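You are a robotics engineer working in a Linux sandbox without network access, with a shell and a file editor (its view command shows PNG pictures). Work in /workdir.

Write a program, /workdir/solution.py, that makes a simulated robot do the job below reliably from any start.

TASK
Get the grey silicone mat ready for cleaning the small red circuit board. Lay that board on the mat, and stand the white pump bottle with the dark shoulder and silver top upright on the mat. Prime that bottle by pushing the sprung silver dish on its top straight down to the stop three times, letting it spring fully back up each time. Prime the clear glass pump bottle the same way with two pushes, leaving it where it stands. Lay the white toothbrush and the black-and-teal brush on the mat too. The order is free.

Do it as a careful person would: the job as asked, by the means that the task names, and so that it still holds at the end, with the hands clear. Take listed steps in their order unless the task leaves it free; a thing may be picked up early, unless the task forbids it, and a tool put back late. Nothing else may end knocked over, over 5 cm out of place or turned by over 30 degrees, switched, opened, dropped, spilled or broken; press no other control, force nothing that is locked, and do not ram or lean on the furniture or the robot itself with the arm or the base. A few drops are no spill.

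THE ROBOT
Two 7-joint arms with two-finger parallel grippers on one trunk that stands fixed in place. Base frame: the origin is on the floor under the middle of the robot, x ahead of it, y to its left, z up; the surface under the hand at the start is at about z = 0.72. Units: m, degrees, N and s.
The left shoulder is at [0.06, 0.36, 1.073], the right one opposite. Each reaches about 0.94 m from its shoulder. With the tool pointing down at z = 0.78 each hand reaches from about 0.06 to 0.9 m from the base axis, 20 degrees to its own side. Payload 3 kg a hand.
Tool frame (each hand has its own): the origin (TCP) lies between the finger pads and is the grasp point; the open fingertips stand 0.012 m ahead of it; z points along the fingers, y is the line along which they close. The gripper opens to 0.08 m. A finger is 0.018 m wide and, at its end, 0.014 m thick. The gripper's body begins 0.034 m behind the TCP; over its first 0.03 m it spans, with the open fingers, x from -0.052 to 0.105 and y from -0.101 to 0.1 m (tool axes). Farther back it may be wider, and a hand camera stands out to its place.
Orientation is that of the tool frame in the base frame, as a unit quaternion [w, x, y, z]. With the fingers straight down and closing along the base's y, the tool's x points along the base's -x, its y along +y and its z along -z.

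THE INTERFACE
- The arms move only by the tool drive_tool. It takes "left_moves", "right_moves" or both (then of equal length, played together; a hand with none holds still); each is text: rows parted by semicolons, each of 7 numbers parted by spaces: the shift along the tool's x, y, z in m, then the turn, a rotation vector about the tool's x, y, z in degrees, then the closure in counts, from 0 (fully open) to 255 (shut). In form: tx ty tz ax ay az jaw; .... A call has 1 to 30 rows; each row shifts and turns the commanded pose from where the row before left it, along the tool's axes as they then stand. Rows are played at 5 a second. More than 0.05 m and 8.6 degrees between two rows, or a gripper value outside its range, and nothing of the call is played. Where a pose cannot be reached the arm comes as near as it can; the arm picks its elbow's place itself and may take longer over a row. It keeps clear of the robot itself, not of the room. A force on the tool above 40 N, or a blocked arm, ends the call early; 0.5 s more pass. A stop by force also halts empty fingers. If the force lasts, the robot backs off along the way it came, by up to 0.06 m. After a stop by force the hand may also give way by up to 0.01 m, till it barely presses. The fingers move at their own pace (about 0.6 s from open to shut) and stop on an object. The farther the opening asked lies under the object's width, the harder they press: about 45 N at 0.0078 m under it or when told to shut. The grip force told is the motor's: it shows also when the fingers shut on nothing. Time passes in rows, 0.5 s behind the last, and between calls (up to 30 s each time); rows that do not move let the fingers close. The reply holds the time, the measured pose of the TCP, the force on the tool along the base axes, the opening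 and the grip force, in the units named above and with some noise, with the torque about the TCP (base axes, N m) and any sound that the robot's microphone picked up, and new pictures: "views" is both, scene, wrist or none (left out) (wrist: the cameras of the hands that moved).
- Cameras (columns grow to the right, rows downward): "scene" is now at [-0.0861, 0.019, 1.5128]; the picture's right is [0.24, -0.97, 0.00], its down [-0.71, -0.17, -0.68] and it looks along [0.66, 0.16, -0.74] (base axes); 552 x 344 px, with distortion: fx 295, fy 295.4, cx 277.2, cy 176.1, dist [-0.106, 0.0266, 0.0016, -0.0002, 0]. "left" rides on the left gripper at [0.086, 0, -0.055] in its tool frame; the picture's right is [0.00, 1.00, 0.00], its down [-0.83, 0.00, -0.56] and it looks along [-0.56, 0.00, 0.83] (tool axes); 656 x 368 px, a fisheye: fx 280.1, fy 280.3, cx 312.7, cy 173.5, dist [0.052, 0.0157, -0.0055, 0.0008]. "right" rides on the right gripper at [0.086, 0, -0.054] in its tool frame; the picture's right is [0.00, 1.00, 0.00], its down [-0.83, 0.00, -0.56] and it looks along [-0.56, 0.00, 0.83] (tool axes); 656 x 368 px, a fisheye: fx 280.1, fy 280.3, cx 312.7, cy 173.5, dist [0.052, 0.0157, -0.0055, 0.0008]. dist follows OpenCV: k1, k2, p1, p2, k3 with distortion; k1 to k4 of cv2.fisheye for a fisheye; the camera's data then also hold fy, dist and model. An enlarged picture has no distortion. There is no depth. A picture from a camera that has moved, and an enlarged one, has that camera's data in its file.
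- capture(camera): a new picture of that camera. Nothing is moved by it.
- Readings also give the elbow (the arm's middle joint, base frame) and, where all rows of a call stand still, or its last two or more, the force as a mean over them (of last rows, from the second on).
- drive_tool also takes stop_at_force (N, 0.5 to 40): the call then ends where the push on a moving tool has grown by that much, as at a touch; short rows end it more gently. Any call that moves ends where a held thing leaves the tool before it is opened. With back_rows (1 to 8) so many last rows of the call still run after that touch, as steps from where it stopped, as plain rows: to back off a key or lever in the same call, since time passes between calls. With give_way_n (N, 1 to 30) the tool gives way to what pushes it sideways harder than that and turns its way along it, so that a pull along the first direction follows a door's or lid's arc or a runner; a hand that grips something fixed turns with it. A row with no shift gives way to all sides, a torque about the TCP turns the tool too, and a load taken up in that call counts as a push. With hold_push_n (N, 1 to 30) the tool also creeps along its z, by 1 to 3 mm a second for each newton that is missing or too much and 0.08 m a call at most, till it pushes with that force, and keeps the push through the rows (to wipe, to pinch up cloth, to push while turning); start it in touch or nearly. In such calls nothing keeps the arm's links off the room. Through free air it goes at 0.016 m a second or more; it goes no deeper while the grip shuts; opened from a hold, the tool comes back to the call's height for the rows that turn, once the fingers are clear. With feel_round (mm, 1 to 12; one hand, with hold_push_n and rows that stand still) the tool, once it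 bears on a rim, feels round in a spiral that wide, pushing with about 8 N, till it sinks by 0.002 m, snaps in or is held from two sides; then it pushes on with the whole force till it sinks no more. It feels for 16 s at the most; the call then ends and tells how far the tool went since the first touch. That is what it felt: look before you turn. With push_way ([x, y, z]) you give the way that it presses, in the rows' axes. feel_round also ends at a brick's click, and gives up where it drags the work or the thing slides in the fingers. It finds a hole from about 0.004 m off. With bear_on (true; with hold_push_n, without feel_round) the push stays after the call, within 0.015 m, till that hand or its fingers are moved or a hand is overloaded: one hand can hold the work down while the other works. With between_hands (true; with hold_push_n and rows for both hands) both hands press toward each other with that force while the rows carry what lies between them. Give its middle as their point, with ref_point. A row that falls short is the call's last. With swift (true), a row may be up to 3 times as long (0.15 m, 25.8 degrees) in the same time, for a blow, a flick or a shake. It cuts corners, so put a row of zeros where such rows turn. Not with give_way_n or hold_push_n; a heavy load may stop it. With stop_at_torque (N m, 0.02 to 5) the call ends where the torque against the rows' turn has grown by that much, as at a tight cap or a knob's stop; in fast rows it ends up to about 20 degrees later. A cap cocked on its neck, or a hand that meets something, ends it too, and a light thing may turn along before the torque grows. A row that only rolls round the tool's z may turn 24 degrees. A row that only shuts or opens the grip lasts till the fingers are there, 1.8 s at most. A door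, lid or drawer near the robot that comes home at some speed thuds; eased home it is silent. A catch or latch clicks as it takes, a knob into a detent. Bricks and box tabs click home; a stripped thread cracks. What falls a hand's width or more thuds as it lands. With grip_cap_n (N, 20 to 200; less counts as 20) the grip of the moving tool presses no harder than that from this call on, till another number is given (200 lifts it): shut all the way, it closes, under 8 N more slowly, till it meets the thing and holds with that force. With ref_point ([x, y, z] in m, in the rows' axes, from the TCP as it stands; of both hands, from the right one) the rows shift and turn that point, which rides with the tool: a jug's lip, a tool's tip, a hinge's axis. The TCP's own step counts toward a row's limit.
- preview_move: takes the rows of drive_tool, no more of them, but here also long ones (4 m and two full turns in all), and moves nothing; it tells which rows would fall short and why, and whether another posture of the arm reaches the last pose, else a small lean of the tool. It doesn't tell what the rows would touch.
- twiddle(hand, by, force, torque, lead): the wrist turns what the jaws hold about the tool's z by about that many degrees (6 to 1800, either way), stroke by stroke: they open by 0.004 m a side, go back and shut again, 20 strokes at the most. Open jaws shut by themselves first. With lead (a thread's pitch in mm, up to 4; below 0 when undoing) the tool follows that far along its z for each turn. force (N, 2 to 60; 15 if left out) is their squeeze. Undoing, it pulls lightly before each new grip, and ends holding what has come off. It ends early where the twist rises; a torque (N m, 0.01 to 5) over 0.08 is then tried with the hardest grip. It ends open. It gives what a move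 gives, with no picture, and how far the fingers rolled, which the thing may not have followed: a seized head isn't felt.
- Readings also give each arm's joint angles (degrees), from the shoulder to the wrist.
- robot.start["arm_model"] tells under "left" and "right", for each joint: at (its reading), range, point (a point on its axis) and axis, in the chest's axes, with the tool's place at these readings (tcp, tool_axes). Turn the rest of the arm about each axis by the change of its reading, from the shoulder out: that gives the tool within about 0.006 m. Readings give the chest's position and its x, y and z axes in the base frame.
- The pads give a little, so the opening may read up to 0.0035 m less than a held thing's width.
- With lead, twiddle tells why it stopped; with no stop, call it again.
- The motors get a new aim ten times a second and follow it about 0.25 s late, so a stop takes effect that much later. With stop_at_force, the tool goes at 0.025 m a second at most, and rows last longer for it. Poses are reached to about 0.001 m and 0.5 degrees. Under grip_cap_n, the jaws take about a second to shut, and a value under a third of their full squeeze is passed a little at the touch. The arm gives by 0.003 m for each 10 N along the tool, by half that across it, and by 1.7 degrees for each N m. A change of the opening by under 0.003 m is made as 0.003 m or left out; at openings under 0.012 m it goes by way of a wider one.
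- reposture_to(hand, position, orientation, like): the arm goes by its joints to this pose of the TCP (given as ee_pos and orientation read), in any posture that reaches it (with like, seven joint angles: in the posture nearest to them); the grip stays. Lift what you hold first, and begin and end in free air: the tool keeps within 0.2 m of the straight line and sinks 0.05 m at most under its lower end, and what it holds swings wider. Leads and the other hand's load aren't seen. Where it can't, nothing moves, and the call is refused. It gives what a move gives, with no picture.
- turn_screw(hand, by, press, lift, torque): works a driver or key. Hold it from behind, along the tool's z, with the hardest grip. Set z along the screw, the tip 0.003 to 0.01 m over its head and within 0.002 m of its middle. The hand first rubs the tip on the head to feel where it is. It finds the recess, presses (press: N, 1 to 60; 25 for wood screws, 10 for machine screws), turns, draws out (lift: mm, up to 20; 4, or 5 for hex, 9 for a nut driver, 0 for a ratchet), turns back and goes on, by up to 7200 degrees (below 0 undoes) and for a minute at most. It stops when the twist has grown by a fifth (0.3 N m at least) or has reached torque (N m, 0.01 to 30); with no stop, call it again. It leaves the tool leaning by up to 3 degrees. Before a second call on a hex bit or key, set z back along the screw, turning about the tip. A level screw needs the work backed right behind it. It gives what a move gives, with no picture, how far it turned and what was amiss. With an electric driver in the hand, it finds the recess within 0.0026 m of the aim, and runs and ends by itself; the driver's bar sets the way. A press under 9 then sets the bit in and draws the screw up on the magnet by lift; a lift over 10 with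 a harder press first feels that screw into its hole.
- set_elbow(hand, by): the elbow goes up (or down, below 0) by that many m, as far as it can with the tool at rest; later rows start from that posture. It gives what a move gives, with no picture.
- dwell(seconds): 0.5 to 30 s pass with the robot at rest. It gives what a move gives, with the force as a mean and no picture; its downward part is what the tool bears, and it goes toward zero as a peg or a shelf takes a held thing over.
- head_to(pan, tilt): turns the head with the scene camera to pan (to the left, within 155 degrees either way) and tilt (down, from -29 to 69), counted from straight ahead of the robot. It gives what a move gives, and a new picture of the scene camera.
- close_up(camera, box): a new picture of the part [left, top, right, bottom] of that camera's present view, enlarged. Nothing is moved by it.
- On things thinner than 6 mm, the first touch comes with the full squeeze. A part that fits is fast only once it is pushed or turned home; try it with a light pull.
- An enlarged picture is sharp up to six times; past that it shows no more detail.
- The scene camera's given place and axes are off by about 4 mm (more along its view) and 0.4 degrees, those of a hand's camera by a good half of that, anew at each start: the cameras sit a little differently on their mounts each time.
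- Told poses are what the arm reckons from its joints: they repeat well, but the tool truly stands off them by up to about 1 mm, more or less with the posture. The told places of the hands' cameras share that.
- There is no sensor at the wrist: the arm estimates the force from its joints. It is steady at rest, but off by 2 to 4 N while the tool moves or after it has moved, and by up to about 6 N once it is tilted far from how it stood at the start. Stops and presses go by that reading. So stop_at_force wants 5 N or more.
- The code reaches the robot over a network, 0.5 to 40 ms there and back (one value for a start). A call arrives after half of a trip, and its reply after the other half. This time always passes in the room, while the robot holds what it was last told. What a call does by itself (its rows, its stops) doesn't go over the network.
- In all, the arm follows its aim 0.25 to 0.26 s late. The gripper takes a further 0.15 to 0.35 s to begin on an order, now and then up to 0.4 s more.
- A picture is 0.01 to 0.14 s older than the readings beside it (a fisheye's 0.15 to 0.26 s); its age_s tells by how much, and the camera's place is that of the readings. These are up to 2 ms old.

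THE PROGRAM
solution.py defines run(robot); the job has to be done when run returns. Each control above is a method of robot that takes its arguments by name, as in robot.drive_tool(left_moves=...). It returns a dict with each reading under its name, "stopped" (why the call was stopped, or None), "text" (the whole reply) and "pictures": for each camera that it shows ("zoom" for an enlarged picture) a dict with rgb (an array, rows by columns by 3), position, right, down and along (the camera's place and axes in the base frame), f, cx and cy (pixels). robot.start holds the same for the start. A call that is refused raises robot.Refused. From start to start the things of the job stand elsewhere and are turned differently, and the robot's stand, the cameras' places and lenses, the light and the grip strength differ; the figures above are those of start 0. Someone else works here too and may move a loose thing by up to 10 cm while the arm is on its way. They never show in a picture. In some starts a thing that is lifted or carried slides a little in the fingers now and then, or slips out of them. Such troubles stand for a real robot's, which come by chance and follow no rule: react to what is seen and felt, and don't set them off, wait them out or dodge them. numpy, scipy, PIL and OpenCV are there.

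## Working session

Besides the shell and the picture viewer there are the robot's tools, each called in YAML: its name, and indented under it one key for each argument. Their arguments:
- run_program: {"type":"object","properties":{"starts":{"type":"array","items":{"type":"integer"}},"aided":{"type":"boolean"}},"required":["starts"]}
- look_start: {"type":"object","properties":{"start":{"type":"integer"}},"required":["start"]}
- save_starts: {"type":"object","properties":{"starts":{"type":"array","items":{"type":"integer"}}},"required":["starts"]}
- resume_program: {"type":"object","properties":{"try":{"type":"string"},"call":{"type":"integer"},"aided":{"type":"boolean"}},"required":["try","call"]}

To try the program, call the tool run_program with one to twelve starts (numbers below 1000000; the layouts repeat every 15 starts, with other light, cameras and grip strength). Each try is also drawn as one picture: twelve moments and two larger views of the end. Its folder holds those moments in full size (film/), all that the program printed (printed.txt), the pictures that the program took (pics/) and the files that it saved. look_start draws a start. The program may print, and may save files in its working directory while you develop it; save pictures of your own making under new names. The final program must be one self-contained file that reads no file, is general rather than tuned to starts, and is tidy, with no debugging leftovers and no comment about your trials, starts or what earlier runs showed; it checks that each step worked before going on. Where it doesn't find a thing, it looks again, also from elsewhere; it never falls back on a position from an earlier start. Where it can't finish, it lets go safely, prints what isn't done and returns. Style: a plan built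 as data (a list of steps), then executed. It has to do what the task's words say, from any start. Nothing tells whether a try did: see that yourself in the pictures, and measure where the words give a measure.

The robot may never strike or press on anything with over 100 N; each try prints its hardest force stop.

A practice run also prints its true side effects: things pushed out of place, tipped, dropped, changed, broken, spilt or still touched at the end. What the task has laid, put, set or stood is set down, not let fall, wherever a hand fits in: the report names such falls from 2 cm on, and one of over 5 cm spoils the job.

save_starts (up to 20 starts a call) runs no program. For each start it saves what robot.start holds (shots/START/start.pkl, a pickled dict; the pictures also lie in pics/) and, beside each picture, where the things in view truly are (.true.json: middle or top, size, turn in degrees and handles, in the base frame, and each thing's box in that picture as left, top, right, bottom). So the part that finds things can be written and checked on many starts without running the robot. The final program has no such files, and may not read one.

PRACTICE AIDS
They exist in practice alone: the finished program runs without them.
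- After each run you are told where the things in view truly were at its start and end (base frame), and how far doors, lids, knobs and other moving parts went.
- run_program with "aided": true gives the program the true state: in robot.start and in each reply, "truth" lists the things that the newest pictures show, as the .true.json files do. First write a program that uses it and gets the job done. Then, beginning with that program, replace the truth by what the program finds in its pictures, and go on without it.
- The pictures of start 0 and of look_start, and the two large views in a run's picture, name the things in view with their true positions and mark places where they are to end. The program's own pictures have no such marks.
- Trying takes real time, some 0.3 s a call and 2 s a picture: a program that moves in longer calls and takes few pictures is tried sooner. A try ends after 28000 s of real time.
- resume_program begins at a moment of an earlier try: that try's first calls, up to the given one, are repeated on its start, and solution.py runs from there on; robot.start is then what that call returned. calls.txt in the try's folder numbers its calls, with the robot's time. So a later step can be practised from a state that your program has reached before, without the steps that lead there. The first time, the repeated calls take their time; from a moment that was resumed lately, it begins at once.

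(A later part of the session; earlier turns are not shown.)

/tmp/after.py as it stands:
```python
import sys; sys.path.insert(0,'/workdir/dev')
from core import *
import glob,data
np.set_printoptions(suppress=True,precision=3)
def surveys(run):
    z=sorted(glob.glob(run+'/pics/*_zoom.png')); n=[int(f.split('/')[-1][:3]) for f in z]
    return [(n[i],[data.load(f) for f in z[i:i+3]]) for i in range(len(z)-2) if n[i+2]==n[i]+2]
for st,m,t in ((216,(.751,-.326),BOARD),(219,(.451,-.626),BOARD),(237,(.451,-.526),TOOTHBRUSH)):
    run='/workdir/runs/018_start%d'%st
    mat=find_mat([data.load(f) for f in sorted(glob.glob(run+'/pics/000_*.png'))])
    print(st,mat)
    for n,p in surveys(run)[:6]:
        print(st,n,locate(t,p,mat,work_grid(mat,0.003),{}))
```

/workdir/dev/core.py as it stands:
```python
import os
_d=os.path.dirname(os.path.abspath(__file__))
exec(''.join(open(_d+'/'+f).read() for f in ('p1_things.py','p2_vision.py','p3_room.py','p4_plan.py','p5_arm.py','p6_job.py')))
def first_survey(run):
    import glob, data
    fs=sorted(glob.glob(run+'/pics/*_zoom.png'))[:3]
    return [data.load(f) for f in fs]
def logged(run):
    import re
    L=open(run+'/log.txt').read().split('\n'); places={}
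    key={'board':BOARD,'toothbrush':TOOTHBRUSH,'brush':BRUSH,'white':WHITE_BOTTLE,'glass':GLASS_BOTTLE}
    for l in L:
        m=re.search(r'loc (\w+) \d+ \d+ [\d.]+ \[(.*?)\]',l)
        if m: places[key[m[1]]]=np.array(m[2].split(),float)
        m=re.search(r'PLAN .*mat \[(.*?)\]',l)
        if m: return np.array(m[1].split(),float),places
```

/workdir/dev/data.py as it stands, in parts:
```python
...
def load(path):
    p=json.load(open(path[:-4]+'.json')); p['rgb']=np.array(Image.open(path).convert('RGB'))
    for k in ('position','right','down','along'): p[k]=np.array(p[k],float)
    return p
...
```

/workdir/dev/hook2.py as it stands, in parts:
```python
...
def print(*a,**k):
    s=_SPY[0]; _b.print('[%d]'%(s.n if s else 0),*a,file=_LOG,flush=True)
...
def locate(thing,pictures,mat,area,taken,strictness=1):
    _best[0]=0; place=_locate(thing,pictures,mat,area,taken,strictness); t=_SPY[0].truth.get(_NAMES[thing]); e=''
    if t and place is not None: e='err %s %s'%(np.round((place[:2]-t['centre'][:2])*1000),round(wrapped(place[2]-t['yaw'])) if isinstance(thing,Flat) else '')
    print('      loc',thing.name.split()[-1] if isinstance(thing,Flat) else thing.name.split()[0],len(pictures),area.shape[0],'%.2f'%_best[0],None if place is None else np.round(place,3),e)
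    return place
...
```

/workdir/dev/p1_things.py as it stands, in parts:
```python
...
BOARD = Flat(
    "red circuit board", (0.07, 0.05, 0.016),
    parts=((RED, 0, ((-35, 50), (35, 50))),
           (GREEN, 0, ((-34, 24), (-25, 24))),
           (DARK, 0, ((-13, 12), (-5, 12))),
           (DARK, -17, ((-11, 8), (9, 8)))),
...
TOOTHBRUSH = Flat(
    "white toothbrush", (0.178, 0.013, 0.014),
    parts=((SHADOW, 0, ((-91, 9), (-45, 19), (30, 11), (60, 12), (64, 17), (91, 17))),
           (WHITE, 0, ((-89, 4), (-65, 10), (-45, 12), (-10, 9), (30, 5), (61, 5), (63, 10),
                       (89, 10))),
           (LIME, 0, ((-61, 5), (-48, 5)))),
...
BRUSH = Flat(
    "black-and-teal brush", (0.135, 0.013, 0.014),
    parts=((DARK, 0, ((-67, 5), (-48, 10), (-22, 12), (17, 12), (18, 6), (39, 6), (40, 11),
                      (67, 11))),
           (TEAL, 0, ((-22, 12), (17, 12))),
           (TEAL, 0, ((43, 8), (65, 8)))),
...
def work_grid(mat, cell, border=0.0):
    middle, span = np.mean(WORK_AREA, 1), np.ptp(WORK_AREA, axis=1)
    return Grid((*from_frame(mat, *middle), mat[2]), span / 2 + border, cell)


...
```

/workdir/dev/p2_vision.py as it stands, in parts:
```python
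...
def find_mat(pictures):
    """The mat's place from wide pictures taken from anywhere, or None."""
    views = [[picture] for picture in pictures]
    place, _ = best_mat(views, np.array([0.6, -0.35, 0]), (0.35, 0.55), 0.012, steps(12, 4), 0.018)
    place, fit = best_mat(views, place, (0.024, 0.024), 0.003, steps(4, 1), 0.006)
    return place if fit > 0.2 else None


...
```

```bash
cd /workdir; cmp solution.py dev/solution_clean.py.txt && echo same; wc -l solution.py; cd dev; cat t_ends.py; python3 t_ends.py 027; ls /workdir; ls /tmp/after.py
```

```text
same
1250 solution.py
import sys,glob,re,cv2,numpy as np
ims=[]
for d in sorted(glob.glob('../runs/%s_start*'%sys.argv[1])):
    z=sorted(glob.glob(d+'/pics/*_zoom.png'))
    im=cv2.imread(z[-3]); s=440/max(im.shape[:2]); im=cv2.resize(im,None,fx=s,fy=s,interpolation=cv2.INTER_AREA)
    c=np.zeros((440,440,3),np.uint8); c[:im.shape[0],:im.shape[1]]=im
    cv2.putText(c,d.split('start')[1],(5,25),0,0.8,(0,255,255),2); ims.append(c)
while len(ims)%4: ims.append(np.zeros_like(ims[0]))
cv2.imwrite('/tmp/v.png',np.vstack([np.hstack(ims[i:i+4]) for i in range(0,len(ims),4)]))
dev
pics
runs
shots
solution.py
start0
/tmp/after.py
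```

View /tmp/v.png

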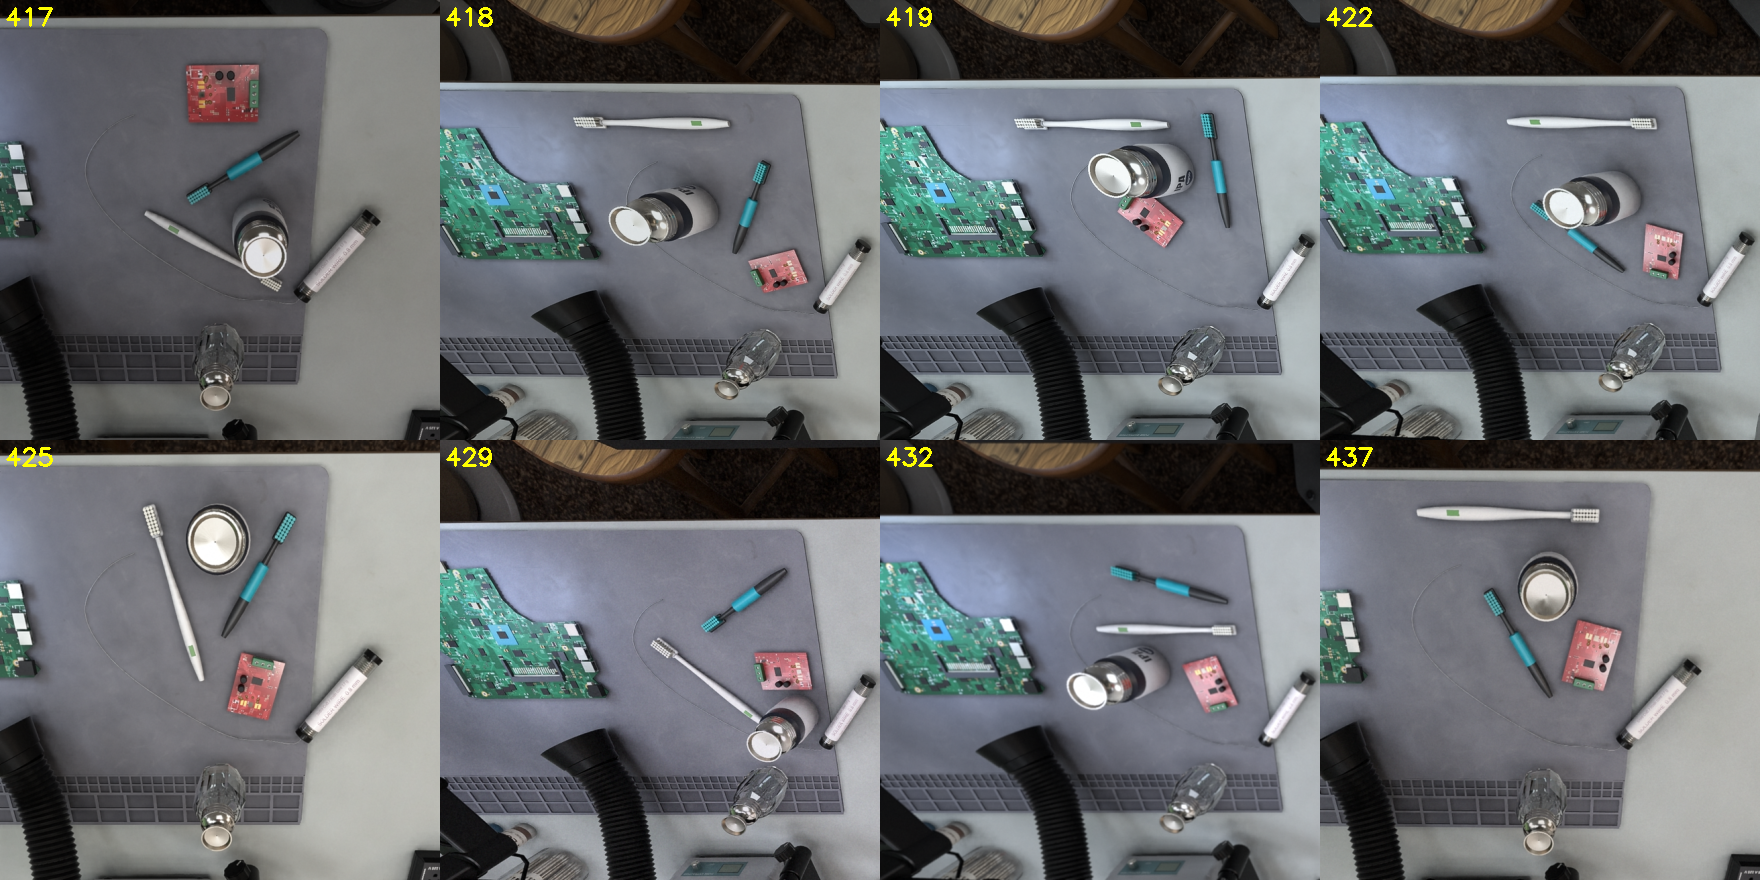

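```bash
cd /workdir; cat /tmp/after.py; for s in 026_start409 026_start415 027_start418 027_start432 027_start425; do echo == $s; cat runs/$s/printed.txt; ls runs/$s; done
```

```text
import sys; sys.path.insert(0,'/workdir/dev')
from core import *
import glob,data
np.set_printoptions(suppress=True,precision=3)
def surveys(run):
    z=sorted(glob.glob(run+'/pics/*_zoom.png')); n=[int(f.split('/')[-1][:3]) for f in z]
    return [(n[i],[data.load(f) for f in z[i:i+3]]) for i in range(len(z)-2) if n[i+2]==n[i]+2]
for st,m,t in ((216,(.751,-.326),BOARD),(219,(.451,-.626),BOARD),(237,(.451,-.526),TOOTHBRUSH)):
    run='/workdir/runs/018_start%d'%st
    mat=find_mat([data.load(f) for f in sorted(glob.glob(run+'/pics/000_*.png'))])
    print(st,mat)
    for n,p in surveys(run)[:6]:
        print(st,n,locate(t,p,mat,work_grid(mat,0.003),{}))
== 026_start409
Now: push the dish of the glass pump bottle 2 time(s) with the right hand.
Now: put the red circuit board at (0.64, -0.26) with the right hand.
Now: put the black-and-teal brush at (0.59, -0.16) with the left hand.
Now: put the white toothbrush at (0.53, -0.37) with the right hand.
Planning anew: the fingers didn't close on the white toothbrush.
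Now: put the white toothbrush at (0.53, -0.29) with the left hand.
Now: put the white pump bottle at (0.58, -0.22) with the left hand.
Planning anew: there is no room for the white pump bottle at its goal.
Now: put the white pump bottle at (0.69, -0.17) with the left hand.
Now: push the dish of the white pump bottle 3 time(s) with the right hand.
The mat is ready.
calls.txt
film
film.png
pics
printed.txt
solution.py
== 026_start415
Now: push the dish of the glass pump bottle 2 time(s) with the right hand.
Now: put the red circuit board at (0.59, -0.23) with the right hand.
Now: put the white toothbrush at (0.48, -0.23) with the left hand.
Now: put the black-and-teal brush at (0.60, -0.15) with the left hand.
Planning anew: the fingers didn't close on the black-and-teal brush.
Now: put the black-and-teal brush at (0.57, -0.13) with the left hand.
Now: put the white pump bottle at (0.54, -0.19) with the left hand.
Now: push the dish of the white pump bottle 3 time(s) with the left hand.
The mat is ready.
calls.txt
film
film.png
pics
printed.txt
solution.py
== 027_start418
Now: push the dish of the glass pump bottle 2 time(s) with the right hand.
Now: put the white toothbrush at (0.48, -0.25) with the left hand.
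Now: put the black-and-teal brush at (0.58, -0.16) with the left hand.
Now: put the white pump bottle at (0.58, -0.23) with the left hand.
Now: put the red circuit board at (0.64, -0.12) with the left hand.
Planning anew: the fingers didn't close on the red circuit board.
Now: put the red circuit board at (0.67, -0.14) with the left hand.
Now: push the dish of the white pump bottle 3 time(s) with the right hand.
The mat is ready.
calls.txt
film
film.png
pics
printed.txt
solution.py
== 027_start432
Now: push the dish of the glass pump bottle 2 time(s) with the right hand.
Now: put the red circuit board at (0.41, -0.26) with the left hand.
Planning anew: the fingers didn't get down beside the red circuit board.
Now: put the red circuit board at (0.43, -0.25) with the right hand.
Now: put the black-and-teal brush at (0.31, -0.27) with the left hand.
Now: put the white toothbrush at (0.36, -0.29) with the left hand.
Now: put the white pump bottle at (0.41, -0.33) with the left hand.
Now: push the dish of the white pump bottle 3 time(s) with the left hand.
The mat is ready.
calls.txt
film
film.png
pics
printed.txt
solution.py
== 027_start425
Now: push the dish of the glass pump bottle 2 time(s) with the right hand.
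Now: put the white toothbrush at (0.52, -0.28) with the right hand.
Now: put the black-and-teal brush at (0.50, -0.20) with the left hand.
Now: put the white pump bottle at (0.46, -0.23) with the left hand.
Now: put the red circuit board at (0.62, -0.19) with the right hand.
Planning anew: there is no room for the red circuit board at its goal.
Now: put the red circuit board at (0.61, -0.19) with the right hand.
Now: push the dish of the white pump bottle 3 time(s) with the left hand.
The mat is ready.
calls.txt
film
film.png
pics
printed.txt
solution.py
```

```bash
cd /workdir; cat > /tmp/after2.py <<'E'
import sys; sys.path.insert(0,'/workdir/dev')
from core import *
import glob,data
np.set_printoptions(suppress=True,precision=3)
def surveys(run):
    z=sorted(glob.glob(run+'/pics/*_zoom.png')); n=[int(f.split('/')[-1][:3]) for f in z]
    return [(n[i],z[i:i+3]) for i in range(len(z)-2) if n[i+2]==n[i]+2]
for r,t in (('026_start409',TOOTHBRUSH),('026_start415',BRUSH),('027_start418',BOARD),('027_start432',BOARD)):
    run='/workdir/runs/'+r
    mat=find_mat([data.load(f) for f in sorted(glob.glob(run+'/pics/000_*.png'))])
    print(r,mat)
    for n,p in surveys(run):
        print('  ',n,locate(t,[data.load(f) for f in p],mat,work_grid(mat,0.003),{}))
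E
python3 /tmp/after2.py 2>&1 | cut -c1-220; ls runs/027_start425/pics | tr '\n' ' '; echo; cut -c1-110 runs/027_start425/calls.txt | sed -n 60,135p
```

```text
026_start409 [ 0.701 -0.475 -0.333]
   6 [   0.563    0.211 -100.   ]
   58 [   0.564    0.206 -100.   ]
   86 [   0.562    0.212 -100.   ]
   107 [   0.626    0.254 -101.   ]
   134 [  0.53   -0.288 -91.   ]
   140 [  0.53   -0.289 -91.   ]
   163 [  0.53   -0.289 -91.   ]
   197 [  0.533  -0.295 -91.   ]
026_start415 [ 0.652 -0.428 -0.5  ]
   7 [  0.62    0.406 -45.   ]
   58 [  0.616   0.41  -45.   ]
   86 [  0.62    0.408 -45.   ]
   104 [  0.525   0.424 -43.   ]
   130 [  0.574  -0.128 -16.   ]
   154 [  0.573  -0.129 -16.   ]
   188 [  0.573  -0.129 -16.   ]
027_start418 [ 0.649 -0.427 -0.708]
   7 [  0.679   0.082 136.   ]
   62 [  0.678   0.08  137.   ]
   88 [  0.678   0.081 136.   ]
   113 [  0.678   0.08  137.   ]
   131 [  0.678   0.169 164.   ]
   154 [  0.664  -0.14  104.   ]
   187 [  0.668  -0.145 104.   ]
027_start432 [ 0.446 -0.524 -0.333]
   7 [  0.275  -0.105 -99.   ]
   51 [   0.353   -0.108 -131.   ]
   77 [   0.433   -0.25  -168.   ]
   104 [   0.436   -0.248 -169.   ]
   129 [   0.438   -0.246 -169.   ]
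   152 [   0.437   -0.248 -168.   ]
   186 [   0.436   -0.248 -168.   ]
000_left.json 000_left.png 000_right.json 000_right.png 000_scene.json 000_scene.png 006_left.json 006_left.png 007_zoom.json 007_zoom.png 008_zoom.json 008_zoom.png 009_zoom.json 009_zoom.png 014_right.json 014_right.png 015_zoom.json 015_zoom.png 026_right.json 026_right.png 027_zoom.json 027_zoom.png 036_right.json 036_right.png 037_zoom.json 037_zoom.png 057_right.json 057_right.png 058_zoom.json 058_zoom.png 059_zoom.json 059_zoom.png 060_zoom.json 060_zoom.png 064_left.json 064_left.png 065_zoom.json 065_zoom.png 085_left.json 085_left.png 086_zoom.json 086_zoom.png 087_zoom.json 087_zoom.png 088_zoom.json 088_zoom.png 090_left.json 090_left.png 091_zoom.json 091_zoom.png 109_left.json 109_left.png 110_zoom.json 110_zoom.png 111_zoom.json 111_zoom.png 112_zoom.json 112_zoom.png 116_right.json 116_right.png 117_zoom.json 117_zoom.png 118_zoom.json 118_zoom.png 119_zoom.json 119_zoom.png 122_right.json 122_right.png 123_zoom.json 123_zoom.png 124_zoom.json 124_zoom.png 125_zoom.json 125_zoom.png 127_right.json 127_right.png 128_zoom.json 128_zoom.png 129_zoom.json 129_zoom.png 130_zoom.json 130_zoom.png 133_right.json 133_right.png 134_zoom.json 134_zoom.png 150_right.json 150_right.png 151_zoom.json 151_zoom.png 152_zoom.json 152_zoom.png 153_zoom.json 153_zoom.png 156_right.json 156_right.png 157_zoom.json 157_zoom.png 158_zoom.json 158_zoom.png 159_zoom.json 159_zoom.png 162_left.json 162_left.png 163_zoom.json 163_zoom.png 172_left.json 172_left.png 173_zoom.json 173_zoom.png 181_left.json 181_left.png 182_zoom.json 182_zoom.png 190_left.json 190_left.png 191_zoom.json 191_zoom.png 192_zoom.json 192_zoom.png 193_zoom.json 193_zoom.png 197_right.json 197_right.png 198_zoom.json 198_zoom.png 199_zoom.json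 199_zoom.png 200_zoom.json 200_zoom.png 
60 165.9 s drive_tool
61 168.1 s drive_tool
62 169.0 s drive_tool
63 171.6 s drive_tool
64 177.9 s drive_tool
65 177.9 s capture
66 177.9 s close_up
67 177.9 s close_up
68 178.0 s close_up
69 186.0 s drive_tool
70 186.0 s capture
71 186.0 s close_up
72 186.2 s preview_move
73 187.5 s drive_tool
74 189.0 s drive_tool
75 193.5 s drive_tool
76 194.4 s drive_tool
77 196.2 s drive_tool
78 197.3 s drive_tool
79 203.8 s drive_tool
80 209.8 s drive_tool
81 212.1 s drive_tool
82 213.9 s drive_tool
83 215.0 s drive_tool
84 216.7 s drive_tool
85 223.0 s drive_tool
86 223.0 s capture
87 223.1 s close_up
88 223.1 s close_up
89 223.1 s close_up
90 232.0 s drive_tool
91 238.3 s drive_tool
92 238.3 s capture
93 238.3 s close_up
94 238.4 s close_up
95 238.4 s close_up
96 246.6 s drive_tool
97 246.6 s capture
98 246.7 s close_up
99 246.7 s close_up
100 246.7 s close_up
101 255.6 s drive_tool
102 255.6 s capture
103 255.7 s close_up
104 255.7 s close_up
105 255.7 s close_up
106 264.4 s drive_tool
107 264.4 s capture
108 264.4 s close_up
109 264.7 s preview_move
110 266.3 s drive_tool
111 268.4 s drive_tool
112 272.9 s drive_tool
113 274.0 s drive_tool
114 275.6 s drive_tool
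115 277.1 s drive_tool
116 283.8 s drive_tool
117 284.5 s drive_tool
118 286.0 s drive_tool
119 287.7 s drive_tool
120 288.8 s drive_tool
121 291.3 s drive_tool
122 297.6 s drive_tool
123 297.6 s capture
124 297.7 s close_up
125 297.7 s close_up
126 297.7 s close_up
127 306.6 s drive_tool
128 306.6 s capture
129 306.6 s close_up
130 306.6 s close_up
131 306.7 s close_up
132 314.6 s drive_tool
133 321.0 s drive_tool
134 321.0 s capture
135 321.0 s close_up
```

```bash
cd /workdir; python3 -m py_compile solution.py && echo compiles; grep -nE "^(import|from) " solution.py; grep -nEi "open\(|imread|imwrite|np\.load|pickle|truth|debug|TODO|start [0-9]" solution.py; for d in runs/026_start* runs/027_start*; do cmp -s $d/solution.py solution.py && tail -1 $d/printed.txt; done | sort | uniq -c; cat runs/02[67]_start*/printed.txt | grep "Planning anew" | sed -E 's/ (on|for|beside) the .*//' | sort | uniq -c; rm -rf __pycache__
```

```text
compiles
13:from contextlib import suppress
14:from dataclasses import dataclass, replace
15:from functools import cache
16:from itertools import product
18:import cv2
19:import numpy as np
20:from scipy.ndimage import maximum_filter1d
21:from scipy.spatial.transform import Rotation
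     20 The mat is ready.
      3 Planning anew: the fingers didn't close
      1 Planning anew: the fingers didn't get down
      6 Planning anew: there is no room
```

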